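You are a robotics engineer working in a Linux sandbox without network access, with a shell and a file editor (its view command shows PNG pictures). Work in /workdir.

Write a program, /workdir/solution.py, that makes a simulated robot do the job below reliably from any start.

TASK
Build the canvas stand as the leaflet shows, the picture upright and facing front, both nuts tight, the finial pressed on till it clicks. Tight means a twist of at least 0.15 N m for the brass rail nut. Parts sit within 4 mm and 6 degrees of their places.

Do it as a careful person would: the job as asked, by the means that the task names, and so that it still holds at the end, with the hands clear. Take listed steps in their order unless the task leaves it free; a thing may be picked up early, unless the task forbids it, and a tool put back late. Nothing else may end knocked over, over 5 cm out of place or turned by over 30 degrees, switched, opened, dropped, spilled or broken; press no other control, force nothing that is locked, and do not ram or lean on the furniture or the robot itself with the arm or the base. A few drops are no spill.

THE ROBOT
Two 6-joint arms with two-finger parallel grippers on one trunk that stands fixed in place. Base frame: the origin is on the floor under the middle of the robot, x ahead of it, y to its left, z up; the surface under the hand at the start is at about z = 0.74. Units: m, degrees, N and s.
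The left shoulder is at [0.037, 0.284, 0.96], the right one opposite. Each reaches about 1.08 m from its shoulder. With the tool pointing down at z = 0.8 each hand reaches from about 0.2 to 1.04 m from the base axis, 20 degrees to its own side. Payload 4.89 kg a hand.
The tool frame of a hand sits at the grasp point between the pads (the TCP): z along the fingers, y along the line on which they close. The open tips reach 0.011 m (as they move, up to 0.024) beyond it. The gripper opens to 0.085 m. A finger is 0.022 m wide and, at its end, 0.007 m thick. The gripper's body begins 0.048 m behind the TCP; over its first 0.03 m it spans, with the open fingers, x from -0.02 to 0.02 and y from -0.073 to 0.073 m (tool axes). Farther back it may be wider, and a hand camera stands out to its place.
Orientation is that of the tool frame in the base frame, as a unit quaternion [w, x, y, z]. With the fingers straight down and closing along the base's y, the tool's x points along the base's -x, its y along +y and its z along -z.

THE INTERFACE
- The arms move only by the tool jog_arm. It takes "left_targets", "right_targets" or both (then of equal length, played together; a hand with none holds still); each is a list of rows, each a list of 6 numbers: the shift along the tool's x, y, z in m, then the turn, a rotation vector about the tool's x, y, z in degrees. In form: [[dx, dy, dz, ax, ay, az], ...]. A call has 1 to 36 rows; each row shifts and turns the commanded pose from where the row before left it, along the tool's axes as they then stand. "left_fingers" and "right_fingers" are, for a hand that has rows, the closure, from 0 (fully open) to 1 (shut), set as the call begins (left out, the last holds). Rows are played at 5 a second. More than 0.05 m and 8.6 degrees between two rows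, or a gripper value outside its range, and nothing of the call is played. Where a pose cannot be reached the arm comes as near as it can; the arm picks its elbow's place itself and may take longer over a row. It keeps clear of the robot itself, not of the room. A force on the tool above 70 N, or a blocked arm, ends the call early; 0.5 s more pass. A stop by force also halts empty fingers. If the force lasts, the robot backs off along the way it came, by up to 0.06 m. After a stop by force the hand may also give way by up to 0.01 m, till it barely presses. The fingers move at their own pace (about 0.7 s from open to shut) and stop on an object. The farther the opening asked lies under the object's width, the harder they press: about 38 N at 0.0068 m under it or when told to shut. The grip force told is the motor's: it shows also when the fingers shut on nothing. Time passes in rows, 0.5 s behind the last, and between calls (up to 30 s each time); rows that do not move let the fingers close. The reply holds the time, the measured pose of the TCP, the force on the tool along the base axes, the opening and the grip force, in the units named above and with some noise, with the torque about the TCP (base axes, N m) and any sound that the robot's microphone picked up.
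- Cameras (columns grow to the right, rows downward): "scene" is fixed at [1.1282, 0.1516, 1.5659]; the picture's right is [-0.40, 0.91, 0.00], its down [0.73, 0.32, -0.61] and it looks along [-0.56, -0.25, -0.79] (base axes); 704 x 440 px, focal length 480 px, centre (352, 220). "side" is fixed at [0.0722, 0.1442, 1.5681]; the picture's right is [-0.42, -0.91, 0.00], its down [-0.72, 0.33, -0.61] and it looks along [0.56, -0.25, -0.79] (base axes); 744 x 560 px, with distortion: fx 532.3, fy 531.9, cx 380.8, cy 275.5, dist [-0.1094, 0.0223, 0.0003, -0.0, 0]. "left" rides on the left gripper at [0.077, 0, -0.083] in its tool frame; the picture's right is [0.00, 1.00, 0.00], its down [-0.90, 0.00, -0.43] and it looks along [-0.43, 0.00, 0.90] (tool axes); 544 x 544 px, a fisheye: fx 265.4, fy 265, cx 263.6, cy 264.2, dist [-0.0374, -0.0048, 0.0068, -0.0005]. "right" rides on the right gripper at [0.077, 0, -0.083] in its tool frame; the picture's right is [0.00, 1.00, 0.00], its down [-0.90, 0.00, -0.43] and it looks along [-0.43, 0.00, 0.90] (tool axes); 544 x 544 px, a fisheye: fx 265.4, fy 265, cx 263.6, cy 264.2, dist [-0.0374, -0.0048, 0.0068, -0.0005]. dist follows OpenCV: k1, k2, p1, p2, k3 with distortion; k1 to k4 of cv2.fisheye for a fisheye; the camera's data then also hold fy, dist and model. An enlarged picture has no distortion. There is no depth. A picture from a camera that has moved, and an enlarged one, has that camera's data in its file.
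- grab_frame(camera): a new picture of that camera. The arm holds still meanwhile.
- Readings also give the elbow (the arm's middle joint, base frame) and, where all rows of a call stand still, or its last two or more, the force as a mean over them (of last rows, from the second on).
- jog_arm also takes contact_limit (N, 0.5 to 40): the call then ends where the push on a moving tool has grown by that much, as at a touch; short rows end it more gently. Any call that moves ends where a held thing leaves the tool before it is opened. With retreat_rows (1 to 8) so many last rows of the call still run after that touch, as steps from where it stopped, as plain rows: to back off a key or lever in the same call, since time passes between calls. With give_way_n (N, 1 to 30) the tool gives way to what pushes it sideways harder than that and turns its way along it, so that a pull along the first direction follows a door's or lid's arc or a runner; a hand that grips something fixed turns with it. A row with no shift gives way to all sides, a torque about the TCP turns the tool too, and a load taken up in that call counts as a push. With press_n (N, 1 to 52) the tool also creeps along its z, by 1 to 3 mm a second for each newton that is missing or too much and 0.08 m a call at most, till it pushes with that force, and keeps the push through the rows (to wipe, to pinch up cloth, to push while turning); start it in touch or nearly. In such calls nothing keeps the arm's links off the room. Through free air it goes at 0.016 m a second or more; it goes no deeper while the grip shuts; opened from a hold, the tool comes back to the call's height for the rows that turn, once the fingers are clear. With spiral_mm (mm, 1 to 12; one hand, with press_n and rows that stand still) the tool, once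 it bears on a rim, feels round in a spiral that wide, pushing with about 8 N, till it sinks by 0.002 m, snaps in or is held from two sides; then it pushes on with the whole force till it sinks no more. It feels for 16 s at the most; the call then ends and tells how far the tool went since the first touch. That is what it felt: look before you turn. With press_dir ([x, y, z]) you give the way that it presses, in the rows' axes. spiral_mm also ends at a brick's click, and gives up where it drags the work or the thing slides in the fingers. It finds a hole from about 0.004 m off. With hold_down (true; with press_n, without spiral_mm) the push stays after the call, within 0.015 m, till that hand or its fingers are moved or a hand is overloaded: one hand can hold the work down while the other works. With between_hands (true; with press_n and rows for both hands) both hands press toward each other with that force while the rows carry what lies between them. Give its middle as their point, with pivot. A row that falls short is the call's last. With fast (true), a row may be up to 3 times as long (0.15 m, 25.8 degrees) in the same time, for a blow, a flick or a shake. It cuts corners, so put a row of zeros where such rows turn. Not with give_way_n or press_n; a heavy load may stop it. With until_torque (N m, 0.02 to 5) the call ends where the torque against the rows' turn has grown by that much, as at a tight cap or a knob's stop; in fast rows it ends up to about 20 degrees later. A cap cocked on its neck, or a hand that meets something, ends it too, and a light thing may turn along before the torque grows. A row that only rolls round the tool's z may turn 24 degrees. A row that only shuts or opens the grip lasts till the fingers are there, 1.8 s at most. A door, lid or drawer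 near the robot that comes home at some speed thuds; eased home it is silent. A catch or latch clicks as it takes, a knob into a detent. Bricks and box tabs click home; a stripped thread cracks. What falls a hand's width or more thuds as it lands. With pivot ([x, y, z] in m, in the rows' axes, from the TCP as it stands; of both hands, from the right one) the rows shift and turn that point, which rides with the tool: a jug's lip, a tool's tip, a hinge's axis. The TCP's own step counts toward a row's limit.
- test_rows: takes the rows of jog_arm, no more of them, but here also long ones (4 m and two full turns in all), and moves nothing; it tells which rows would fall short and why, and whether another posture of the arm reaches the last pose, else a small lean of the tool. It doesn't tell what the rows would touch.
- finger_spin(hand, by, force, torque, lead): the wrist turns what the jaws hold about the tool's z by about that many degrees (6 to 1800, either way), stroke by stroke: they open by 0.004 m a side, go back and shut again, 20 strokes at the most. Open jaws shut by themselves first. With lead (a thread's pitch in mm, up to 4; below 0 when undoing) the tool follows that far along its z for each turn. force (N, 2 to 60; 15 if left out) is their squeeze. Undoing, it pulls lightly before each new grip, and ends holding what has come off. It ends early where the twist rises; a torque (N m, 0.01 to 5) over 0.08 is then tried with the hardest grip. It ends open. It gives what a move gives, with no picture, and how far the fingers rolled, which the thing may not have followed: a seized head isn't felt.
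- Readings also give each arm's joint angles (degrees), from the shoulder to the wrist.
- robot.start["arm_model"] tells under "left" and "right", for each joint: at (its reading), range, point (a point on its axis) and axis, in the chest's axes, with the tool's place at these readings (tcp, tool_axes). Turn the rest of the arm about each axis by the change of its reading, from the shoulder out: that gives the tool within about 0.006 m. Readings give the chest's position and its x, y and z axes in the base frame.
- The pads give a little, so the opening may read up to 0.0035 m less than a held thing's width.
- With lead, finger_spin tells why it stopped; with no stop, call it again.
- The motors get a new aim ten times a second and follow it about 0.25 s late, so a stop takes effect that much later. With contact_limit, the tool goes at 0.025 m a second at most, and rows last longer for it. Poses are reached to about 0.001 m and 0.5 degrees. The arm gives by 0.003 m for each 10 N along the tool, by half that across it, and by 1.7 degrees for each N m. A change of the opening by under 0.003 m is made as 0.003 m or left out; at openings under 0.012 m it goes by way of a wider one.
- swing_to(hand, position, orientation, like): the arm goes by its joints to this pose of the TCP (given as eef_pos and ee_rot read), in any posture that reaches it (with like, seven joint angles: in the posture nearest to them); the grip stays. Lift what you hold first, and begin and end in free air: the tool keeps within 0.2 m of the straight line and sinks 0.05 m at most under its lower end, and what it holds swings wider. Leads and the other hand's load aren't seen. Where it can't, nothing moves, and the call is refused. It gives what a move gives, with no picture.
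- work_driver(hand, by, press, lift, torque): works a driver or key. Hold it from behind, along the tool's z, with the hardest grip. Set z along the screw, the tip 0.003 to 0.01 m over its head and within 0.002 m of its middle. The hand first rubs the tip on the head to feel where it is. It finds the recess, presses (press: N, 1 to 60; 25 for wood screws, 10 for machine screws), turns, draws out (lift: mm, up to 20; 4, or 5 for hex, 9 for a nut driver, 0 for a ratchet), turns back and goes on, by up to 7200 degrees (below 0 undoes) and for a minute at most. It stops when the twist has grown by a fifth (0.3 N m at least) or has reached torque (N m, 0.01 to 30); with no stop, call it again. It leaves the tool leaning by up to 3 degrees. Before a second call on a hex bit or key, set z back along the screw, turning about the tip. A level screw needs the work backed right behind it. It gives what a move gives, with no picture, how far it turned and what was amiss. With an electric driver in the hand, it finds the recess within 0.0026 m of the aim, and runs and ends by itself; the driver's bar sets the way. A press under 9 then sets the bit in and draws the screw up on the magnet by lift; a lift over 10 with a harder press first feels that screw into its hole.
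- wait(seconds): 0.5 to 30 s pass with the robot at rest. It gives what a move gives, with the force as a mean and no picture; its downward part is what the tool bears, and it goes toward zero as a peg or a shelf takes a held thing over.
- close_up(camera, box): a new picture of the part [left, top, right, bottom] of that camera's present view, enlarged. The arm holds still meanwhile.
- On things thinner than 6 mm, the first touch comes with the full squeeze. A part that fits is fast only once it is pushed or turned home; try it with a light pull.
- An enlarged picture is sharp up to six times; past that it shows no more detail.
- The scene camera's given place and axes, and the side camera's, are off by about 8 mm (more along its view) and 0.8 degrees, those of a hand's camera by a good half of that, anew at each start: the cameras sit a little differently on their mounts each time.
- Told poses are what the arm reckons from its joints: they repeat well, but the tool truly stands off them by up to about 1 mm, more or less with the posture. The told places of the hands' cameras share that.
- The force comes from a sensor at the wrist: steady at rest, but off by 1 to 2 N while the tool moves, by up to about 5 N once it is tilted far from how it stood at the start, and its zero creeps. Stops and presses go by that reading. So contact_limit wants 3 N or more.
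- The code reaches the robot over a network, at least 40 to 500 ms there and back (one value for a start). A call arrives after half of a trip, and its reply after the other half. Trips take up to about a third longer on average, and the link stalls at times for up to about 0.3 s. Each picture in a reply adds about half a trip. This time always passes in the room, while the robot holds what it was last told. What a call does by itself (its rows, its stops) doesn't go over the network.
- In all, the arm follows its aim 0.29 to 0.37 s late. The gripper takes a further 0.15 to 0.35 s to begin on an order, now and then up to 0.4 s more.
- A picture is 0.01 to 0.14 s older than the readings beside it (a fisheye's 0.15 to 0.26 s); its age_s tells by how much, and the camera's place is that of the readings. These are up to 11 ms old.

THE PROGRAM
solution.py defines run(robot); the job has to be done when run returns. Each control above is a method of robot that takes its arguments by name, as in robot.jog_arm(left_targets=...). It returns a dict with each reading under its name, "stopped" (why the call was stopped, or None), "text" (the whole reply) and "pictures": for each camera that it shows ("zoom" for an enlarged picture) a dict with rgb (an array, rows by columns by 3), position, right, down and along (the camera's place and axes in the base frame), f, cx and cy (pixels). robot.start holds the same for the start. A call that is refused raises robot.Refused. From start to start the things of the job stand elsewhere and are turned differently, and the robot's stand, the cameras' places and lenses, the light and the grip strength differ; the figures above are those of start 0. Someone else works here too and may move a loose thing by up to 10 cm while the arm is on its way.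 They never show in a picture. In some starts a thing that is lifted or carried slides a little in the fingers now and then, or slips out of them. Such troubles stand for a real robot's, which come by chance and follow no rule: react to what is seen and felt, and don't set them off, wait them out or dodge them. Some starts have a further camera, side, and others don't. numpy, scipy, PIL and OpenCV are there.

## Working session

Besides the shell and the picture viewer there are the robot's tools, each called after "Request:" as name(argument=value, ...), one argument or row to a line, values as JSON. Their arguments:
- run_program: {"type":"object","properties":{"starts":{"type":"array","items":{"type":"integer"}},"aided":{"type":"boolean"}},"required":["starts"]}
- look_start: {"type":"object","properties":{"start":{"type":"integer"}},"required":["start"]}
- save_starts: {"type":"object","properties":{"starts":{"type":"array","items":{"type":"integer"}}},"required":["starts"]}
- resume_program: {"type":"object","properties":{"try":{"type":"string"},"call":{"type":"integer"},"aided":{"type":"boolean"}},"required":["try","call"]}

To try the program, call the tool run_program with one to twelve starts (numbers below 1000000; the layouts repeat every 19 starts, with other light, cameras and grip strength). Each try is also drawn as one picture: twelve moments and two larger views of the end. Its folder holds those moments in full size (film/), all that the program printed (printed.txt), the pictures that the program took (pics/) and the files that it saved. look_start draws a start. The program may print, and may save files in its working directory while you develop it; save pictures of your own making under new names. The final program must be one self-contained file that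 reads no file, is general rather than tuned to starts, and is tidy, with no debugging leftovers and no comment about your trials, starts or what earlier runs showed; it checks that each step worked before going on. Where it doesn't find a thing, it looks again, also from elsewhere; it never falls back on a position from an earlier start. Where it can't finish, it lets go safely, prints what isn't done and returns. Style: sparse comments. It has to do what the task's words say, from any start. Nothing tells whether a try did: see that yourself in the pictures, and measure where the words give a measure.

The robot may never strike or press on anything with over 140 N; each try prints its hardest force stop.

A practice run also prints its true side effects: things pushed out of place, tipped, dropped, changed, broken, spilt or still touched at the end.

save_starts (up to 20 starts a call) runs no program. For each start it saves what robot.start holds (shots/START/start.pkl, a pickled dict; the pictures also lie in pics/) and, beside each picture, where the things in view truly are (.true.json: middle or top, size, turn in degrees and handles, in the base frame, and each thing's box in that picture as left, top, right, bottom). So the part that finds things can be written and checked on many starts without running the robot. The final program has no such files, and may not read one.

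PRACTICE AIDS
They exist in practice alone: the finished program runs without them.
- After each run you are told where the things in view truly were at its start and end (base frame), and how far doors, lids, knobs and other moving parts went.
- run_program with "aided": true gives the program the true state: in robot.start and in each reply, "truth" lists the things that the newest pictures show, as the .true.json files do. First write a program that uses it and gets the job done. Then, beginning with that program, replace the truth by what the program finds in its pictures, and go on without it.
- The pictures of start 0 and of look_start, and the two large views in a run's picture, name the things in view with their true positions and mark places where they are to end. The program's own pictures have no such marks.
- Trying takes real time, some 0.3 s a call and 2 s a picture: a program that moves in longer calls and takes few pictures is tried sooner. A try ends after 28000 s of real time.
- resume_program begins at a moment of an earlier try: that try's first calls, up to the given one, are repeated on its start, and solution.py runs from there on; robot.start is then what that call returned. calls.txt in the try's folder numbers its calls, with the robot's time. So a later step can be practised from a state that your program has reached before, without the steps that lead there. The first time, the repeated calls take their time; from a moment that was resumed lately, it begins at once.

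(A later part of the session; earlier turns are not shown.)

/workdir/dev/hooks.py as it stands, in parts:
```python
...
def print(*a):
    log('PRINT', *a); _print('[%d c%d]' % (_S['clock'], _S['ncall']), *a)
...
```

View /workdir/runs/027_start1013/film.png

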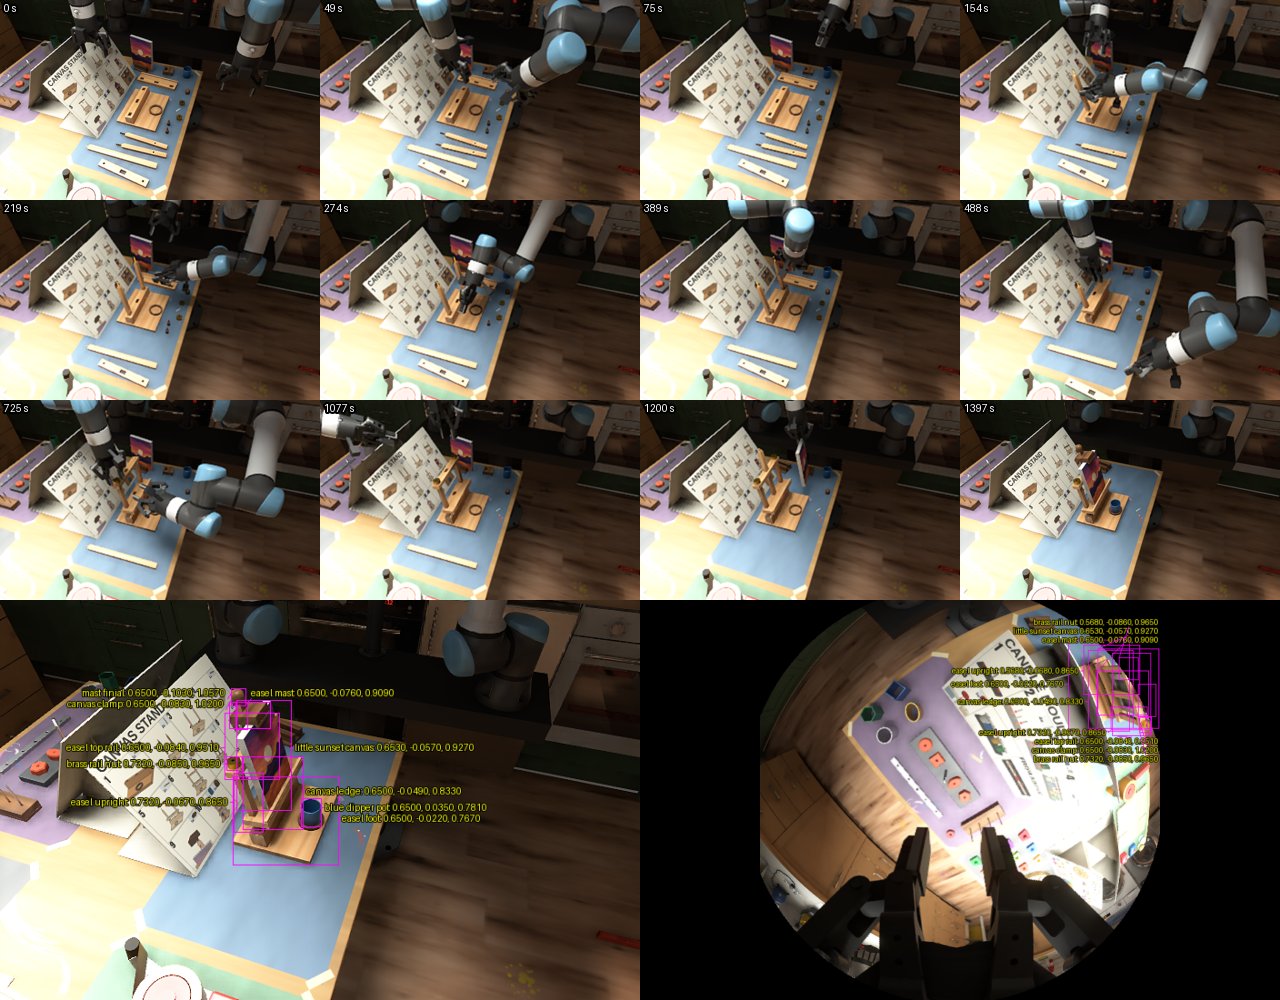

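```bash
cd /workdir; sed -n 1085,1152p runs/027_start1013/log.txt | cut -c1-250; for r in runs/027* runs/025* runs/024*; do echo $r $(grep "^   canvas   seat" $r/log.txt) $(grep "find_on_seat canvas" $r/log.txt | tail -1 | cut -d' ' -f5-); done
```

```text
1183.1 c417 view 150 left f 622.0 eye [ 349.6 -170.3 1084.5] faint 2.6 cam-tcp [ 1.2 -0.3 -0.6]
1183.1 c417 refit 207 views [150] canvas(0.86 0.84 54) by [ 2.  -1.3 -0.  -0.   0.  -0.1] 0.0s
1183.1 c417 sight  0.1s
1186.0 c418    jog_arm l 10 d [ 0.1 -1.1 41.9] {'contact_limit': 8} -> [369.7 -95.4 955.2] F [-0.2  0.2  0.8] M [-0.06, 0.0, 0.07] w 24.5/0 
1186.0 c419 view 151 left f 474.4 eye [ 350.9 -171.4 1041.4] faint 2.7 cam-tcp [ 0.1 -0.   0.2]
1186.0 c419 refit 208 views [151] canvas(0.81 0.47 50) by [-1.9 -7.9 -0.1  0.  -0.   0.2] 0.1s
1186.0 c419 sight  0.1s
1188.6 c420    jog_arm l 8 d [ 8.1 -0.4 27.3] {'contact_limit': 5} -> [ 367.6 -103.1  927.4] F [-0.1  0.5  0.6] M [-0.11, 0.02, 0.04] w 24.5/0 
1189.9 c421    jog_arm l 1 d [0 0 0] {'left_fingers': 0.8947368421052632} -> [ 367.6 -103.1  927.5] F [0.  0.2 0.7] M [-0.06, 0.02, 0.06] w 15.8/17 
1189.9 c421 grasp  0.3s
1191.7 c422    jog_arm l 5 d [ -0.1   0.2 -55. ]  -> [ 367.6 -103.5  982.4] F [ 0.3 -0.1 -0.5] M [0.02, 0.07, 0.03] w 15.8/18 
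1191.7 c422 route left 4 legs 0.2s
1199.8 c423    jog_arm l 36 d [-96.2 -94.9   5.2]  -> [433.3  -8.2 977.8] F [-0.1  1.4  0.2] M [-0.26, 0.05, 0.03] w 15.8/18 
1202.8 c424    jog_arm l 11 d [171.2  41.6 -79.3]  -> [ 603.3  -59.3 1050.2] F [-0.3  1.3  0.4] M [-0.26, 0.03, 0.02] w 15.8/17 
1202.8 c424 travel left 0.2s
1202.8 c424 vantage right [ 47.  12. 130. 188. 127.  30.] 0.2s
1202.8 c424 route right 2 legs 2.0s
1209.9 c425    jog_arm r 21 d [184.2 588.3 121.9]  -> [ 434.4  -38.8 1001.5] F [-1.6 -1.2  3. ] M [0.18, 0.21, 0.19] w 34.6/0 
1209.9 c425 travel right 2.0s
1210.8 c426    jog_arm l 1 d [-1.4  0.5  0.1]  -> [ 602.3  -59.4 1050.3] F [-0.6  1.2  0.1] M [-0.24, -0.01, 0.01] w 15.8/17 
1210.8 c427 view 152 left f 377.7 eye [ 679.3  -77.2 1135.9] faint 2.8 cam-tcp [-0.3  0.9 -0.3]
1210.8 c428 view 153 right f 904.4 eye [330.2 -40.4 977. ] faint 2.7 cam-tcp [ 1.   0.4 -0.9]
1210.8 c428 fit 209 views [152, 153] canvas(0.76 1.00 60) 0.0s
1210.8 c428        canvas[-0.13,+0.02,+0.38,+0.14,-0.86,+0.17] tool[-0.30,-0.62,+0.04,+0.03,-0.01,-0.00]
1210.8 c428 refit 210 views [152, 153] canvas(0.87 0.29 66) by [-7.4 -0.  -1.8  0.   0.   0. ] 0.1s
1210.8 c428 fit 211 views [152, 153] canvas(0.87 1.00 66) foot(0.92 0.95 242) upright(0.55 1.00 16) upright(0.86 1.00 61) peg(0.00 0.00 0) peg(0.00 0.00 0) ledge(0.91 0.91 208) rail(0.87 0.82 68) nut(0.81 1.00 43) nut(0.83 1.00 38) mast(0.83 1.00 72)
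1210.8 c428        canvas[-0.24,-0.04,-0.43,-0.01,+0.30,+0.06] foot[+0.69,-0.72,+0.11,-0.07,-0.08,-0.15] upright[+0.01,+0.04,-0.00,-0.19,+0.01,+0.04] upright[-0.01,+0.13,+0.05,-0.29,-0.27,-0.09] peg[+0.00,+0.00,-0.00,-0.00,-0.00,+0.00] peg[+0.00,+0.0
1210.8 c428 measure True seat->part [  9.53 -18.91  31.56   0.3    0.06  -0.4 ] slid [ 7.6  0.   1.9 -0.2  0.5 -0.3] foot [649.8 -22.4   0.1] 0.5s
1213.7 c429    jog_arm l 7 d [ 9.6 20.1 11.7] {'contact_limit': 7} -> [ 611.5  -77.7 1035.3] F [0.1 1.1 0.5] M [-0.23, 0.07, 0.03] w 15.8/18 
1213.7 c430 view 154 left f 398.4 eye [ 688.8  -93.7 1120.4] faint 2.8 cam-tcp [-0.2 -0.   0.3]
1213.7 c431 view 155 right f 1486.0 eye [330.2 -40.4 977. ] faint 2.2 cam-tcp [ 0. -0.  0.]
1213.7 c431 fit 212 views [154, 155] canvas(0.83 1.00 54) 0.0s
1213.7 c431        canvas[+0.03,-0.07,+0.12,+0.06,-0.09,+0.01] tool[+0.18,-0.21,+0.05,+0.01,+0.01,-0.00]
1213.7 c431 refit 213 views [154, 155] canvas(0.83 0.18 54) by [ 0.8  0.   0.3  0.  -0.1 -0. ] 0.1s
1213.7 c431 fit 214 views [154, 155] canvas(0.83 1.00 54) foot(0.84 0.80 161) upright(0.00 1.00 0) upright(0.80 1.00 35) peg(0.00 0.00 0) peg(0.00 0.00 0) ledge(0.92 0.98 100) rail(0.61 0.27 14) nut(0.72 1.00 23) nut(0.00 1.00 0) mast(0.85 1.00 56) 0
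1213.7 c431        canvas[+0.04,-0.03,+0.00,-0.04,-0.11,-0.01] foot[-0.14,+0.04,-0.50,-0.02,-0.15,+0.04] upright[+0.00,+0.00,+0.00,+0.00,+0.00,-0.00] upright[+0.00,+0.03,+0.00,-0.14,+0.01,-0.22] peg[+0.00,+0.00,+0.00,+0.00,-0.00,-0.00] peg[+0.00,+0.0
1213.7 c431 measure True seat->part [ 1.53  0.82 20.15  0.2  -0.71 -0.  ] slid [ 7.6  0.1  1.9 -0.1  0.6 -0.3] foot [649.7 -22.4  -0.5] 0.4s
1213.7 c431 approach  3.4s
1215.9 c432    jog_arm l 4 d [-0.7 -0.2  8.6] {'contact_limit': 7} -> [ 610.6  -75.5 1026.6] F [0.1 1.3 0.3] M [-0.25, 0.07, 0.04] w 15.8/18 
1215.9 c433 view 156 left f 398.4 eye [ 687.3  -91.9 1112.9] faint 2.8 cam-tcp [ 0.2  0.  -0. ]
1215.9 c434 view 157 right f 1475.7 eye [330.2 -40.4 977. ] faint 2.2 cam-tcp [ 0.  -0.1 -0. ]
1215.9 c434 fit 215 views [156, 157] canvas(0.82 1.00 56) 0.0s
1215.9 c434        canvas[+0.03,-0.06,+0.11,+0.08,-0.18,+0.02] tool[+0.18,-0.03,+0.06,+0.01,+0.01,-0.01]
1215.9 c434 refit 216 views [156, 157] canvas(0.82 0.18 56) by [ 0.7  0.   0.4  0.  -0.1 -0. ] 0.1s
1215.9 c434 fit 217 views [156, 157] canvas(0.84 1.00 57) foot(0.85 0.81 162) upright(0.00 1.00 0) upright(0.77 1.00 34) peg(0.00 0.00 0) peg(0.00 0.00 0) ledge(0.89 0.95 99) rail(0.71 0.50 24) nut(0.70 1.00 21) nut(0.00 1.00 0) mast(0.86 1.00 61) 0.
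1215.9 c434        canvas[+0.06,-0.00,-0.10,-0.04,-0.15,-0.01] foot[+0.24,+0.19,-0.36,-0.01,-0.13,+0.02] upright[+0.00,+0.00,+0.00,-0.00,+0.00,+0.00] upright[+0.01,+0.06,+0.00,-0.16,+0.02,-0.22] peg[+0.00,+0.00,+0.00,-0.00,+0.00,+0.00] peg[+0.00,+0.0
1215.9 c434 measure True seat->part [ 0.55 -0.12 11.91  0.01  0.12  0.6 ] slid [ 7.5  0.1  2.  -0.1  0.8 -0.3] foot [649.9 -22.2  -0.4] 0.4s
1217.7 c435    jog_arm l 2 d [ 0.9 -0.2  1.8]  -> [ 611.7  -75.3 1025.1] F [-0.6  0.9  0.2] M [-0.19, -0.03, 0.03] w 15.8/17 
1220.2 c436    jog_arm l 9 d [-0.1 -0.   8.4] {'contact_limit': 4} -> [ 611.9  -73.9 1016.6] F [-0.3  1.2  0.8] M [-0.25, 0.02, 0.03] w 15.8/17 
1220.2 c436 thread  0.4s
1221.5 c437    jog_arm l 5 d [-0.1 -0.   8.5] {'contact_limit': 3} -> [ 612.2  -73.8 1015.6] F [-0.4  0.7  1.9] M [-0.18, 0.0, 0.02] w 15.8/17 stopped in row 4 (left hand): TOUCH
1221.5 c438 view 158 left f 398.4 eye [ 688.5  -90.9 1102. ] faint 2.9 cam-tcp [-0.2 -0.  -0.2]
1221.5 c439 view 159 right f 1465.5 eye [330.1 -40.4 977. ] faint 2.2 cam-tcp [ 0.1  0.1 -0.1]
1221.5 c439 fit 218 views [158, 159] canvas(0.87 1.00 60) 0.0s
1221.5 c439        canvas[-0.19,-0.03,+0.47,+0.07,-0.25,-0.00] tool[-0.84,-0.46,-0.23,+0.03,-0.04,-0.00]
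1221.5 c439 fit 219 views [158, 159] canvas(0.87 1.00 59) foot(0.83 0.81 172) upright(0.00 1.00 0) upright(0.76 1.00 32) peg(0.00 0.00 0) peg(0.00 0.00 0) ledge(0.92 0.93 130) rail(0.66 0.73 23) nut(0.64 1.00 16) nut(0.00 1.00 0) mast(0.86 1.00 61) 0
1221.5 c439        canvas[-0.28,-0.01,+0.55,-0.00,-0.34,-0.01] foot[-0.09,-0.29,+0.41,-0.05,-0.13,-0.04] upright[+0.00,-0.00,+0.00,-0.00,+0.00,+0.00] upright[+0.02,+0.09,-0.00,-0.17,+0.02,-0.17] peg[+0.00,+0.00,-0.00,+0.00,+0.00,-0.00] peg[+0.00,+0.0
1221.5 c439 measure True seat->part [-0.05  0.59 -0.8  -0.    0.13  0.09] slid [ 7.7  0.1  1.4 -0.1  1.1 -0.2] foot [649.8 -22.5   0.4] 0.3s
1223.3 c440    jog_arm l 1 d [0 0 0] {'left_fingers': 0.7192982456140351} -> [ 612.   -73.9 1015.9] F [-0.5  0.5  1.4] M [-0.13, -0.04, 0.02] w 24.5/0 
1225.5 c441    jog_arm l 7 d [ -0.   0. -70.]  -> [ 610.1  -86.8 1084.6] F [-0.2  0.7  0.4] M [-0.13, -0.01, 0.0] w 24.5/0 
1225.5 c442 view 160 left f 640.3 eye [ 686.9 -103.5 1170.6] faint 2.9 cam-tcp [ 0.3 -0.2  0.1]
1225.5 c443 view 161 right f 685.2 eye [330.2 -40.4 977. ] faint 2.9 cam-tcp [-0.1 -0.   0.1]
1225.5 c443 refit 220 views [160, 161] canvas(0.88 0.04 100) by [ 1.5  0.2 -1.9 -0.2 -1.6  0.2] 0.3s
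1225.5 c443 fit 221 views [160, 161] canvas(0.85 0.04 95) foot(0.82 0.85 235) upright(0.00 1.00 0) upright(0.83 1.00 48) peg(0.00 0.00 0) peg(0.00 0.00 0) ledge(0.93 0.88 143) rail(0.88 0.86 71) nut(0.64 1.00 14) nut(0.67 1.00 38) mast(0.79 1.00 45) 
1225.5 c443        canvas[-1.38,+1.99,-2.22,+0.02,-0.13,+0.43] foot[+0.16,+0.35,+0.05,-0.14,-0.02,-0.02] upright[+0.00,+0.00,+0.00,+0.00,-0.00,-0.00] upright[+0.03,+0.19,+0.07,-0.44,+0.04,-0.04] peg[+0.00,+0.00,+0.00,+0.00,+0.00,-0.00] peg[+0.00,+0.0
1225.5 c443 find_on_seat canvas True seat->part [-1.38  1.99 -2.22  0.02 -0.13  0.43] holds True 0.5s
1225.5 c443 == MARK 10 call 443
1225.5 c443 plan clamp right cost 0.6 w 52 at [ 0.  -6.  23.7] z [-0.  0. -1.] cam [ 0.1 -1.  -0. ] skew 0 stop False 0.2s
runs/027_start1007 canvas seat [-0.1 -1.1 -1.3 -0.4 0.1 1.7] foot [ 0.1 -0.9 -1.9 -1.7 0. 1.6] True seat->part [ 0.98 -0.67 -1.27 -0.52 -0.42 0.15] holds True 0.3s
runs/027_start1008 canvas seat [-0. 1.8 -0.6 0.5 -0.2 0.3] foot [-0. 2. -1.5 -0.1 -0.1 0.2] True seat->part [-0.29 0.82 -0.22 -0. -0.13 -0.32] holds True 0.3s
runs/027_start1009 canvas seat [ 0.1 1.5 -0.8 0.4 -0.6 0.8] foot [-0.3 1.6 -1.6 -0.6 -0.1 0.7] True seat->part [-0.92 0.51 -0.32 0.15 -0.1 -0.26] holds True 0.3s
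runs/027_start1010 canvas seat [-0.3 -0.4 -1.1 -0.3 0. 0.8] foot [-0.2 -0.3 -1.8 -0.9 -0.1 0.8] True seat->part [-0.35 0.83 -0.75 0.09 0.03 0.01] holds True 0.3s
runs/027_start1011 canvas seat [ 1. 1.6 -2. -0.1 -0.7 -1.7] foot [ 0.5 1.8 -2.6 -1.4 -0. -1.8] True seat->part [-0.03 -0.12 -1.33 -0.32 -0.23 -0.01] holds True 0.3s
runs/027_start1013 canvas seat [-3.1 1.5 -1.3 0.3 -0.1 0.4] foot [-3.1 1.7 -2.3 -0.6 -0.1 0.5] True seat->part [-1.38 1.99 -2.22 0.02 -0.13 0.43] holds True 0.5s
runs/027_start1014 canvas seat [-0.6 -0.2 -1. -0.3 -0.2 0.8] foot [-1. -0.2 -1.7 -1.4 -0.1 0.7] True seat->part [-0.61 -0.9 -1.1 -0.84 -0.42 -0.06] holds True 0.3s
runs/027_start1020 canvas seat [-1.1 -1.9 -0.6 -1.2 -0.1 0.5] foot [-1.1 -1.4 -1.7 -1.9 -0.1 0.4] True seat->part [ 0.38 -0.51 -0.74 -0.67 -1.23 -0.38] holds True 0.3s
runs/027_start1021 canvas seat [ 2.7 -0.3 -0.5 0.5 -1. -2.2] foot [ 2.8 -0.2 -1.1 -0.3 -0.9 -2.3] True seat->part [ 0.04 1.05 -0.02 0.11 0.68 0.1 ] holds True 0.3s
runs/027_start1023 canvas seat [ 1.1 2.9 -1.4 0.5 -0.1 1.2] foot [ 1.3 3. -2.5 -0.2 -0. 1. ] True seat->part [ 0.92 0.7 -0.02 0.13 -0.5 0.11] holds True 0.3s
runs/027_start1024 canvas seat [-0.2 -1.2 -1.4 -1.1 -0.1 0.3] foot [-0. -1.1 -2.2 -2. 0. 0.4] True seat->part [-0.64 0.32 -1.66 -0.63 0.27 0.17] holds True 0.3s
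runs/025_start154 canvas seat [ 0.5 0.9 -0.9 0.1 -0.2 0.5] foot [ 0.2 0.9 -1.8 -0.9 -0.1 0.4] True seat->part [-0.48 0.14 -1.11 -0.12 -0.03 -0.04] holds True 0.3s
runs/025_start157 canvas seat [ 0.6 -1.1 0.8 -0.5 -0.3 0.2] foot [ 0.5 -1.1 -0. -1.4 -0.1 0.3] True seat->part [-0.4 -1.15 -0.05 -0.63 0.18 -0.28] holds True 0.3s
runs/025_start160 canvas seat [ 1.9 -1.5 -0.9 -0.8 -0.3 0.2] foot [ 1.6 -1.3 -1.6 -1.8 -0.1 0.2] True seat->part [ 1.38 -0.94 -2. -0.37 0.06 -0.02] holds True 0.7s
runs/025_start161 canvas seat [ 1.1 0.7 -0.8 -0.1 -0.5 0.6] foot [ 0.6 1.2 -1.5 -1.2 -0. 0.5] True seat->part [ 0.24 -0.08 -0.19 -0.27 -0.06 -0.23] holds True 0.2s
runs/025_start162 canvas seat [ 0.4 0.3 0.5 0.4 -0.1 1.4] foot [-0. 0.6 -0.4 -0.8 0. 1.6] True seat->part [ 0.41 0.86 -0.39 -0.09 0.1 -0.18] holds True 0.3s
runs/025_start163 canvas seat [-0.4 0.6 -0.9 -0.1 -0.2 0.9] foot [-0.7 0.6 -1.6 -1. -0. 0.9] True seat->part [-0.12 0.74 -0.18 0.03 -0.33 0.15] holds True 0.3s
runs/025_start164 canvas seat [ 1. -1.3 1.2 -0.4 -0.3 1.3] foot [ 0.7 -1.1 0.1 -1.5 -0.1 1.3] True seat->part [ 0.69 -1.1 -0.48 -0.53 0.05 0.4 ] holds True 0.3s
runs/025_start165
runs/025_start166 canvas seat [ 0.3 -1.2 -0.7 -0.5 -0. -0.4] foot [-0. -1.2 -1.1 -1.4 0.1 -0.5] True seat->part [ 0.08 2.43 -0.55 0.18 0.17 0.07] holds True 0.3s
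runs/025_start167 canvas seat [ 2.4 0.1 -1. -0. -0.1 0.8] foot [ 1.9 -0.1 -1.6 -0.9 -0.1 0.7] True seat->part [ 0.42 -0.14 -2.25 -0.03 0.35 -0.08] holds True 0.4s
runs/025_start169 canvas seat [ 0.5 -0.1 -1.2 -0.1 -0.2 -0.6] foot [ 0.5 -0.2 -1.6 -1.1 0.1 -0.7] True seat->part [ 0.56 -1.75 -1.31 -1.02 -0. -0.06] holds True 0.2s
runs/025_start170 canvas seat [ 0.5 1.8 -0.6 0.6 -0.1 0.4] foot [ 0.4 1.8 -1.5 -0. 0. 0.3] True seat->part [ 0.89 0.79 -0.05 0.06 -1.02 -0.16] holds True 0.3s
runs/024_start133 canvas seat [-0.6 -0.9 0.2 0.1 -0.2 2.3] foot [-0.5 -0.6 -0.4 -1.2 -0.1 2.1] True seat->part [-0.66 -0.53 0.03 -0.43 -0.01 0.45] holds True 0.2s
runs/024_start134 canvas seat [-0.4 0.8 -0.6 -0.2 -0.4 0.6] foot [-0.9 0.9 -1.3 -1. -0.1 0.4] True seat->part [-1.04 0.15 -0.48 -0.08 -0.11 -0.06] holds True 0.3s
runs/024_start136 canvas seat [ 0.1 -1.5 -1.4 -0.8 -0. 0.9] foot [-0.2 -1.4 -2.2 -1.5 -0.1 1. ] True seat->part [ 0.28 -0.91 -0.97 -0.32 -0.43 -0.08] holds True 0.3s
runs/024_start137 canvas seat [ 1.2 1.2 -0.6 0.3 -0.5 0.4] foot [ 0.8 1.5 -1.7 -0.9 -0.1 0.4] True seat->part [ 0.39 1.59 -0.34 0.61 0.2 -0.2 ] holds True 0.3s
runs/024_start139 canvas seat [ 0. -0.2 -0.9 -0.2 -0.4 0.6] foot [-0.1 -0.2 -1.5 -1.2 -0.1 0.5] True seat->part [ 0.3 0.87 -0.65 -0.12 -0.61 0.02] holds True 0.3s
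runs/024_start140 canvas seat [-0.3 -1. -1. -0.6 -0.2 0.6] foot [-0.1 -1.1 -1.7 -1.5 -0. 0.7] True seat->part [-0.04 0.18 -1.44 -0.55 -0.44 -0.08] holds True 0.2s
runs/024_start143 canvas seat [ 0. -1.8 -1.2 -0.8 0. 1.1] foot [-0.2 -1.7 -2.4 -1.9 0.1 0.9] True seat->part [ 0.65 -1.16 -1.41 -0.91 -0.41 -0.13] holds True 0.3s
runs/024_start144 canvas seat [ 0.5 1.3 -1.3 0.6 -0.2 0.5] foot [ 0.1 1.1 -1.6 -0.3 0.1 0.6] True seat->part [ 0.72 0.58 -0.34 -0. -0.3 -0.23] holds True 0.3s
runs/024_start147 canvas seat [-0.5 -1.5 -0.6 -0.8 -0.4 -0.4] foot [-1. -1.5 -1.1 -1.7 -0.1 -0.5] True seat->part [-0.46 1.94 -1.5 -0.06 -0.37 0.03] holds True 0.6s
runs/024_start149 canvas seat [ 0.8 -0.3 -0.6 -0.3 -0.2 0.3] foot [ 0.8 -0.1 -1.5 -1.1 -0.2 0.2] True seat->part [ 1.28 0.58 -0.4 -0.29 -0.49 0.03] holds True 0.3s
runs/024_start150 canvas seat [-1. -2. -1.1 -1. -0. -0.4] foot [-0.6 -2.2 -1.3 -2. 0.1 -0.2] True seat->part [-0.59 -2.11 -2. -1.56 0.16 -0.01] holds True 0.4s
```

```bash
cd /workdir; cat src/d_vision.py
```

```text
# Vision: the parts' edges are matched to enlarged pictures of the hand cameras

Match = namedtuple('Match', 'points across outward miss weight good')
Score = namedtuple('Score', 'share worst count')  # matched edges: their share in all, and in the weakest direction
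UNKNOWN = 0.3


def facing(edges, eye):
    """Which edge samples show from the eye, given in the part's frame; also for rows of eyes."""
    far = norm(eye - edges[:, :3].mean(0), axis=-1, keepdims=True)
    f1, f2 = (eye @ n.T - (n * edges[:, :3]).sum(1) for n in (edges[:, 6:9], edges[:, 9:12]))
    return np.where(edges[:, 12] > 0, (f1 > 0) != (f2 > 0), np.maximum(f1, f2) > 0.15 * far)


def hidden(eye, points, solids, grow):
    out = np.zeros(len(points), bool)
    if len(points):
        middle = points.mean(0)
        spread, ray = norm(points - middle, axis=1).max(), middle - eye
        for solid in solids:
            rel = solid.T[:3, 3] - eye
            if norm(rel - ray * np.clip(rel @ ray / (ray @ ray), 0, 1)) < spread + norm(solid.half) + 2:
                out |= solid.entry(eye, points, grow) < 1
    return out


class View:
    def __init__(self, arm, picture, tools, hands):
        """tools maps each arm to its tool pose at that moment, and hands lists the robot's solids."""
        self.arm, self.tools, self.hands = arm, tools, hands
        self.told = frame(np.multiply(picture['position'], 1000), picture['along'], picture['down']) @ inv(MOUNT)
        tools[arm].T = self.told
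        self.f, self.centre = picture['f'], np.array([picture['cx'], picture['cy']]) - 0.5
        self.rgb = cv2.GaussianBlur(np.asarray(picture['rgb'], np.float32), (0, 0), 1.0)
        self.size = np.array(self.rgb.shape[1::-1])
        self.slopes = [cv2.Sobel(self.rgb, cv2.CV_32F, *d, scale=1 / 8) for d in ((1, 0), (0, 1))]
        self.faint = 0.8 + 2.2 * np.median(norm(self.slopes[0][::3, ::3], axis=2))

    @property
    def camera(self):
        return self.tools[self.arm].T @ self.arm.lens.T

    def project(self, points):
        p = carry(inv(self.camera), points)
        return self.centre + self.f * p[..., :2] / np.maximum(p[..., 2:], 1e-3)

    def inside(self, uv, border=0):
        return ((uv >= border) & (uv <= self.size - 1 - border)).all(-1)

    def sample(self, image, points, outside=0):
        uv = self.project(points)
        u, v = np.moveaxis(np.clip(uv + 0.5, 0, self.size - 1).astype(int), -1, 0)
        return np.where(self.inside(uv).T, image[v, u].T, outside).T

    def blue(self):
        """Where the picture has the mat's colour."""
        r, g, b = np.moveaxis(self.rgb, 2, 0)
        return (b - r > 0.05 * (r + b + 10)) & (g > r + 0.2 * (b - r)) & (b > g) & (b > 60)

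    def visible(self, thing, around):
        T, eye = thing.chain(self.tools)[-1][1], self.camera[:3, 3]
        edges = thing.shape.edges[facing(thing.shape.edges, carry(inv(T), eye))]
        edges = edges[self.inside(self.project(carry(T, edges[:, :3])), 6)]
        points = carry(T, edges[:, :3])
        others = [s for t in around if t is not thing for s in t.solids(t.chain(self.tools)[-1][1])]
        return edges[~(hidden(eye, points, thing.solids(T), -0.6) | hidden(eye, points, others, 0.3)
                       | hidden(eye, points, self.hands, 1.5))]

    def match(self, T, edges, reach):
        """For each edge sample, the nearest like edge in the picture within reach."""
        points = carry(T, edges[:, :3])
        along = edges[:, 3:6] @ T[:3, :3].T
        across = unit(np.cross(points - self.camera[:3, 3], along))
        uv = self.project(points)
        tangent = unit(self.project(points + 0.1 * along) - uv)
        normal = tangent[:, ::-1] * [1, -1]
        scale = 10 * ((self.project(points + 0.1 * across) - uv) * normal).sum(1)
        span = np.maximum(reach * np.abs(scale), 2.5)[:, None]
        pitch = np.maximum(span / 16, 0.5)
        steps = np.arange(-17, 18) * pitch
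        grid = (uv[:, None] + steps[..., None] * normal[:, None]).astype(np.float32)
        gx, gy = (sum(cv2.remap(g, grid + k * tangent[:, None].astype(np.float32), None, cv2.INTER_LINEAR)
                      for k in (-1.5, 0, 1.5)) / 3 for g in self.slopes)
        nx, ny = normal.T[:, :, None, None]
        strength, skew = norm(gx * nx + gy * ny, axis=2), norm(gy * nx - gx * ny, axis=2)
        a, b, c = strength[:, :-2], strength[:, 1:-1], strength[:, 2:]
        steps = steps[:, 1:-1]
        peak = (b >= a) & (b > c) & (b > self.faint) & (b > 1.6 * skew[:, 1:-1]) & (np.abs(steps) <= span)
        appeal = peak * np.sqrt(np.minimum(b, 12 * self.faint)) * np.exp(-1.2 * (steps / span) ** 2)
        best = np.arange(len(edges)), appeal.argmax(1)
        a, b, c, found = a[best], b[best], c[best], peak[best]
        miss = (steps[best] + 0.5 * pitch[:, 0] * (a - c) / np.minimum(a - 2 * b + c, -1e-6)) * found / scale
        weight = found * np.minimum(b / (3 * self.faint), 1) / (0.3 ** 2 + (0.6 / scale) ** 2)
        outward = np.clip(((edges[:, 6:9] + edges[:, 9:12]) @ T[:3, :3].T * across).sum(1), -1, 1)
        return Match(points, across, outward, miss, weight, found & (np.abs(miss) < np.hypot(0.5, 1.0 / scale)))

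    def prepare(self, known):
        """Maps the depth of the known things, and the distance to all other edges, by their direction."""
        gx, gy = self.slopes
        xx, yy, xy = (gx * gx).sum(2), (gy * gy).sum(2), (gx * gy).sum(2)
        angle, strength = 0.5 * np.arctan2(2 * xy, xx - yy), np.sqrt(np.hypot(xx - yy, 2 * xy))
        parts = [np.int16(40 * strength * f(angle)) for f in (np.cos, np.sin)]
        edges, solids = cv2.Canny(*parts, 50 * self.faint, 80 * self.faint, L2gradient=True), list(self.hands)
        for thing in known:
            T = thing.chain(self.tools)[-1][1]
            solids += thing.solids(T)
            shown = self.visible(thing, ())
            ends = [self.project(carry(T, shown[:, :3] + s * shown[:, 3:6])) for s in (-5, 5)]
            cv2.polylines(edges, list(np.stack(ends, 1).round().astype(np.int32)), False, 0, 5)
        pixels = np.stack(np.meshgrid(*(np.arange(1, n + 3, 4) for n in self.size)), -1)
        slants = (pixels.reshape(-1, 2) - self.centre) / self.f
        rays = carry(self.camera, np.c_[slants, np.ones(len(slants))])
        self.depth = np.min([s.entry(self.camera[:3, 3], rays) for s in solids], 0).reshape(pixels.shape[:2])
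        self.inland = cv2.distanceTransform(np.uint8(self.blue()), cv2.DIST_L2, 3)
        askew = [np.abs((np.degrees(angle) - 22.5 * k) % 180 - 90) > 20 for k in range(8)]
        self.field = np.array([cv2.distanceTransform(np.uint8((edges == 0) | a), cv2.DIST_L2, 3) for a in askew])

    def rate(self, edges, poses, tolerance):
        """For each pose, about the share of the edges that the picture bears out."""
        edges, M = edges.astype(np.float32), (inv(self.camera) @ poses)[:, :3].astype(np.float32)
        p, t = M[:, :, :3] @ edges[:, :3].T + M[:, :, 3:], M[:, :, :3] @ edges[:, 3:6].T
        depth = np.maximum(p[:, 2], 1)
        x, y = p[:, 0] / depth, p[:, 1] / depth
        sector = np.rint(np.arctan2(t[:, 1] - y * t[:, 2], t[:, 0] - x * t[:, 2]) * (8 / np.pi)).astype(np.int32) % 8
        u, v = (np.rint(c + self.f * w).astype(np.int32) for c, w in zip(self.centre.tolist(), (x, y)))
        i, j = np.clip(v, 0, self.size[1] - 1), np.clip(u, 0, self.size[0] - 1)
        unknown = (i != v) | (j != u) | (depth > self.depth[i // 4, j // 4] + 6)
        worth = np.where(unknown, UNKNOWN, np.maximum(1 - self.field[sector, i, j] * depth / (self.f * tolerance), 0))
        shown = facing(edges, -(M[:, None, :, 3] @ M[:, :, :3])[:, 0])
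        return (worth * shown).sum(1) / (np.maximum(shown.sum(1), 0.7 * (edges[:, 12] == 0).sum()) + 1)

    def off_mat(self, points, poses):
        """The poses that put few of the points where the mat shows."""
        misses = np.zeros(len(poses))
        for point in points:
            misses += self.sample(self.inland, poses[:, :3, :3] @ point + poses[:, :3, 3]) > 1.5
            poses, misses = poses[misses <= 0.25 * len(points)], misses[misses <= 0.25 * len(points)]
        return poses


def cells(points):
    """The indices of 2 mm cells in a map of 2 m square that wraps round."""
    return np.rint(points[..., :2] / 2).astype(np.int32) @ np.int32([1000, 1])


class Relief:
    """The heights of things over the table."""

    def __init__(self, things, level):
        self.heights = np.zeros(1000 ** 2, np.float32)
        for solid in (s for t in things for s in t.solids()):
            points = grid(box(*np.c_[solid.corners().min(0) - 2, solid.corners().max(0) + 2][:2], (level, level)), 2)
            tops = 1e6 * (1 - solid.entry(points[0] + 1e6 * Z, points))
            self.heights[cells(points)] = np.maximum(self.heights[cells(points)], tops)

    def placements(self, shape, rest, spots, yaws, perched):
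        """For each yaw, how a part turned like rest comes to lie on the spots; on other things too if perched."""
        balls = np.r_[some(shape.balls[shape.balls[:, 3] > 0], 28), some(shape.balls[shape.balls[:, 3] == 0], 12)]
        points, middle = carry(rest, balls[:, :3]), carry(rest, shape.middle)
        rises = np.array([0, 4, -4, 8, -8, 13, -13, 20, -20, 30, -30, 45, -45])
        halves = np.abs(points).max(0)[:2]
        slopes = np.array(list(itertools.product(*(rises[np.abs(rises) < 0.8 * h] / h for h in halves))))
        tilts = np.array([frame(middle, (-a, -b, 1), Y) for a, b in slopes]) @ shift(*-middle) @ rest
        undersides = np.float32(points[:, 2] - balls[:, 3]).clip(0)
        for yaw in yaws:
            R = turn(0, 0, yaw)
            needs = self.heights[cells(spots)[:, None] + cells(carry(R, points))] - undersides
            raised = needs.max(1) > 2
            poses = [moved(np.tile(R @ rest, ((~raised).sum(), 1, 1)), spots[~raised])]
            if perched:
                needs = np.ascontiguousarray(needs[raised].T)
                lifts = np.array([(needs - np.float32(points[:, :2] @ slope)[:, None]).max(0) for slope in slopes])
                poses.append(moved((R @ tilts)[lifts.argmin(0)], spots[raised] + np.outer(lifts.min(0), Z)))
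            yield np.concatenate(poses)


def likeliest(views, shape, edges, poses, tolerance, keep):
    """The poses that the views bear out best, and their ratings."""
    ratings, middles = np.zeros(len(poses)), poses[:, :3, :3] @ shape.middle + poses[:, :3, 3]
    for view in views:
        shown = np.flatnonzero(view.inside(view.project(middles), -shape.radius / 2))
        for i in range(0, len(shown), 1000):
            ratings[shown[i:i + 1000]] += view.rate(edges, poses[shown[i:i + 1000]], tolerance) - UNKNOWN
    order = np.argsort(-ratings)[:keep]
    return poses[order], ratings[order]


def search(views, shape, rest, spots, relief, perched, pitch):
    """Distinct likely poses, with their ratings, of a part that lies like rest."""
    upward = np.maximum(shape.edges[:, 6:9] @ rest[2, :3], shape.edges[:, 9:12] @ rest[2, :3])
    edges = shape.edges[(upward > 0.3) | (shape.edges[:, 12] > 0) | (carry(rest, shape.edges[:, :3])[:, 2] > 25)]
    core, middles = some(shape.balls[shape.balls[:, 3] > 0, :3], 12), spots + carry(rest, shape.middle)
    inland = np.max([v.sample(v.inland, middles, -1) for v in views], 0)
    spots = spots[(inland >= 0) & (inland < (15 + 25 * perched if shape.warm else np.inf))]
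    steps = 1 if not shape.spins and abs(rest[2, 2]) > 0.99 else 4 * int(np.clip(shape.radius / pitch, 6, 45))
    kept, distinct = [], []
    for poses in relief.placements(shape, rest, spots, np.arange(steps) * 360 / steps, perched):
        for view in views * shape.warm:
            poses = view.off_mat(core, poses)
        kept.append(likeliest(views, shape, edges[:40 if shape.spins else 150], poses, 2 * pitch, 5000 // steps)[0])
    for pose, rating in zip(*likeliest(views, shape, edges, np.concatenate(kept), 1.3 * pitch, 600)):
        marks = carry(pose, [shape.middle + shape.radius / 3 * e for e in (Z, -Z, Y)[:2 + (shape.spins == 1)]])
        if len(distinct) < 12 and all(norm(marks - m, axis=1).max() > 3 * pitch for _, _, m in distinct):
            distinct.append((rating, pose, marks))
    return [found[:2] for found in distinct]


class Knob:
    """Lets a fit move a body about a pivot; sigma holds the likely shifts and turns along the pivot's axes."""

    def __init__(self, body, sigma, pivot=SAME, start=None):
        self.body, self.sigma, self.pivot = body, np.maximum(sigma, 1e-3), pivot
        self.start = body.T if start is None else start

    def value(self):
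        return offset(self.start @ self.pivot, self.body.T @ self.pivot)

    def limit(self, times):
        self.body.T = self.turned(self.start, np.clip(self.value(), -times * self.sigma, times * self.sigma))

    def turned(self, T, v):
        return T @ self.pivot @ twist(v) @ inv(self.pivot)


def lying(thing, play=8, lift=0.5, tilt=0.1):
    """The knob of a part that goes on lying as it does."""
    shape, T = thing.shape, thing.T
    middle = carry(T, shape.middle)
    spin = 0 if not shape.spins and abs(T[2, 2]) > 0.9 else np.degrees(play / shape.radius)
    level = shift(*middle[:2], thing.level) @ turn(*np.degrees(np.cross(T[:3, :3] @ thing.up, Z))) @ shift(*-middle) @ T
    return Knob(thing, [play, play, lift, tilt, tilt, spin], inv(T) @ shift(*middle), level)


def propped(thing, play=3):
    """The knob of a part that lies on something else."""
    shape = thing.shape
    levers = np.array([norm(np.cross(shape.corners - shape.middle, axis), axis=1).max() for axis in (X, Y, Z)])
    turns = np.degrees(0.7 / levers) * [1, 1, bool(shape.spins)]
    return Knob(thing, play * np.r_[1, 1, 1, turns], shift(*shape.middle))


def spot(views, knob, span=3):
    """The place of the knob's thing in prepared views, roughly, where it may be too far off for a fit."""
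    thing, rng = knob.body, np.random.default_rng(0)
    edges, T = thing.shape.edges[:250], thing.T
    for scale, tolerance in ((span, 6), (span / 4, 3)):
        tried = knob.turned(T, rng.uniform(-scale, scale, (2000, 6)) * knob.sigma)
        parents = [thing.chain(v.tools)[-2][1] for v in views]
        T = tried[np.argmax(sum(v.rate(edges, P @ tried, tolerance) for v, P in zip(views, parents)))]
    return T


def fit(views, things, knobs, around, reaches=(4, 3, 2, 1.3, 0.9, 0.9)):
    """Turns the knobs till the things' edges lie on the pictures' edges, and scores each thing.

    Each thing may look a little swollen, so that its size in a picture is not taken for its distance.
    """
    columns = {k.body: (slice(6 * i, 6 * i + 6), k) for i, k in enumerate(knobs)}
    sigma = np.concatenate([k.sigma for k in knobs] + [[0.3] * len(things)])
    for n, reach in enumerate(reaches):
        if n % 3 == 0:
            shown = [(v, t, v.visible(t, around)) for v in views for t in things]
        blocks = []
        for view, thing, edges in shown:
            if len(edges) < 3:
                continue
            m = view.match(thing.chain(view.tools)[-1][1], edges, reach)
            J = np.zeros((len(edges), len(sigma)))
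            J[:, things.index(thing) - len(things)] = m.outward
            for sign, body in ((1, thing), (-1, view.arm.lens)):
                for link, T in body.chain(view.tools):
                    if link in columns:
                        F = T @ columns[link][1].pivot
                        spin = np.radians(np.cross(m.points - F[:3, 3], m.across))
                        J[:, columns[link][0]] += sign * np.c_[m.across @ F[:3, :3], spin @ F[:3, :3]]
            blocks.append((J, m.miss, m.weight, m.good, np.full(len(J), things.index(thing))))
        if not blocks:
            return {thing: Score(0, 0, 0) for thing in things}
        J, miss, weight, good, owner = map(np.concatenate, zip(*blocks))
        prior, change = np.concatenate([k.value() for k in knobs] + [[0] * len(things)]), np.zeros(len(sigma))
        for width in (0.7, 0.5, 0.4, 0.3, 0.3):
            w = weight / (1 + ((miss - J @ change) / (width * max(reach, 1.5))) ** 2) ** 2
            change = np.linalg.solve((J.T * w) @ J + np.diag(sigma ** -2), J.T @ (w * miss) - prior / sigma ** 2)
        for where, knob in columns.values():
            knob.body.T = knob.turned(knob.body.T, change[where])
    scores = {}
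    for i, thing in enumerate(things):
        mine, worst = owner == i, 1.0
        if thing in columns and (columns[thing][1].sigma > 1.4).any():
            where, knob = columns[thing]
            A = (J[mine, where] * knob.sigma / knob.sigma[:3].max())[:, knob.sigma > 1.4]
            worst = eigh(A[good[mine]].T @ A[good[mine]], A.T @ A + 0.3 * np.eye(A.shape[1]), eigvals_only=True)[0]
        scores[thing] = Score(good[mine].sum() / (mine.sum() + 8), worst, good[mine].sum())
    return scores


def sure(score):
    return bool(score.share > 0.5 and score.count > 18)


def plain(score):
    """Whether a match is good enough to go by where nothing was expected."""
    return bool(score.share > 0.56 and score.worst > 0.38 and score.count > 20)


def refit(views, knobs, around, starts=()):
    """Fits the first knob's thing from where it is, and, unless that is plainly right, from other starts too."""
    knob, thing = knobs[0], knobs[0].body
    begin, results = [k.body.T for k in knobs], []
    leaps = [knob.turned(thing.T, s * v) for v in np.diag(knob.sigma)[knob.sigma > 1.4] for s in (2, -2)]
    for n, start in enumerate([thing.T, *starts, *leaps]):
        for k, T in zip(knobs, [start] + begin[1:]):
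            k.body.T = T
        score = fit(views, [thing], knobs, around)[thing]
        results.append((score.share + 0.3 * min(score.worst, 0.5) + 0.05 * (n == 0), score, [k.body.T for k in knobs]))
        if score.share > 0.7 and score.worst > 0.5:
            break
    _, score, ends = max(results, key=lambda r: r[0])
    for k, T in zip(knobs, ends if sure(score) else begin):
        k.body.T = T
    return score
```

```bash
cd /workdir/runs/027_start1013; ls f20[789]* f21* f22[01]* f26*; python3 -c "
from PIL import Image
fs=['f207_150.jpg','f208_151.jpg','f210_152.jpg','f210_153.jpg','f220_160.jpg','f220_161.jpg']
ims=[Image.open(f) for f in fs]
print([i.size for i in ims])
W=Image.new('RGB',(1800,1200))
for k,i in enumerate(ims):
    i=i.copy(); i.thumbnail((600,600)); W.paste(i,(600*(k%3),600*(k//3)))
W.save('/tmp/m.png')
" | tail -3
```

```text
f207_150.jpg
f208_151.jpg
f209_152.jpg
f209_153.jpg
f211_152.jpg
f211_153.jpg
f212_154.jpg
f212_155.jpg
f214_154.jpg
f214_155.jpg
f215_156.jpg
f215_157.jpg
f217_156.jpg
f217_157.jpg
f218_158.jpg
f218_159.jpg
f219_158.jpg
f219_159.jpg
f221_160.jpg
f221_161.jpg
f260_196.jpg
f260_197.jpg
f261_198.jpg
f261_199.jpgTraceback (most recent call last):
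  File "<string>", line 4, in <module>
    ims=[Image.open(f) for f in fs]
         ~~~~~~~~~~^^^
    fp = builtins.open(filename, "rb")
FileNotFoundError: [Errno 2] No such file or directory: 'f210_152.jpg'
```

View /tmp/m.png

```text
The path /tmp/m.png does not exist. Please provide a valid path.
```

```bash
cd /workdir/runs/027_start1013; cat > /workdir/dev/mont.py <<'E'
import sys
from PIL import Image
fs=sys.argv[2:]; n=int(sys.argv[1]); S=1800//n
W=Image.new('RGB',(S*n,S*((len(fs)+n-1)//n)))
for k,f in enumerate(fs):
    i=Image.open(f); s=S/max(i.size); i=i.resize((int(i.width*s),int(i.height*s)),Image.LANCZOS); W.paste(i,(S*(k%n),S*(k//n)))
W.save('/tmp/m.png')
E
python3 /workdir/dev/mont.py 3 f207_150.jpg f208_151.jpg f219_158.jpg f219_159.jpg f221_160.jpg f221_161.jpg | tail -3
```

```text
(no output)
```

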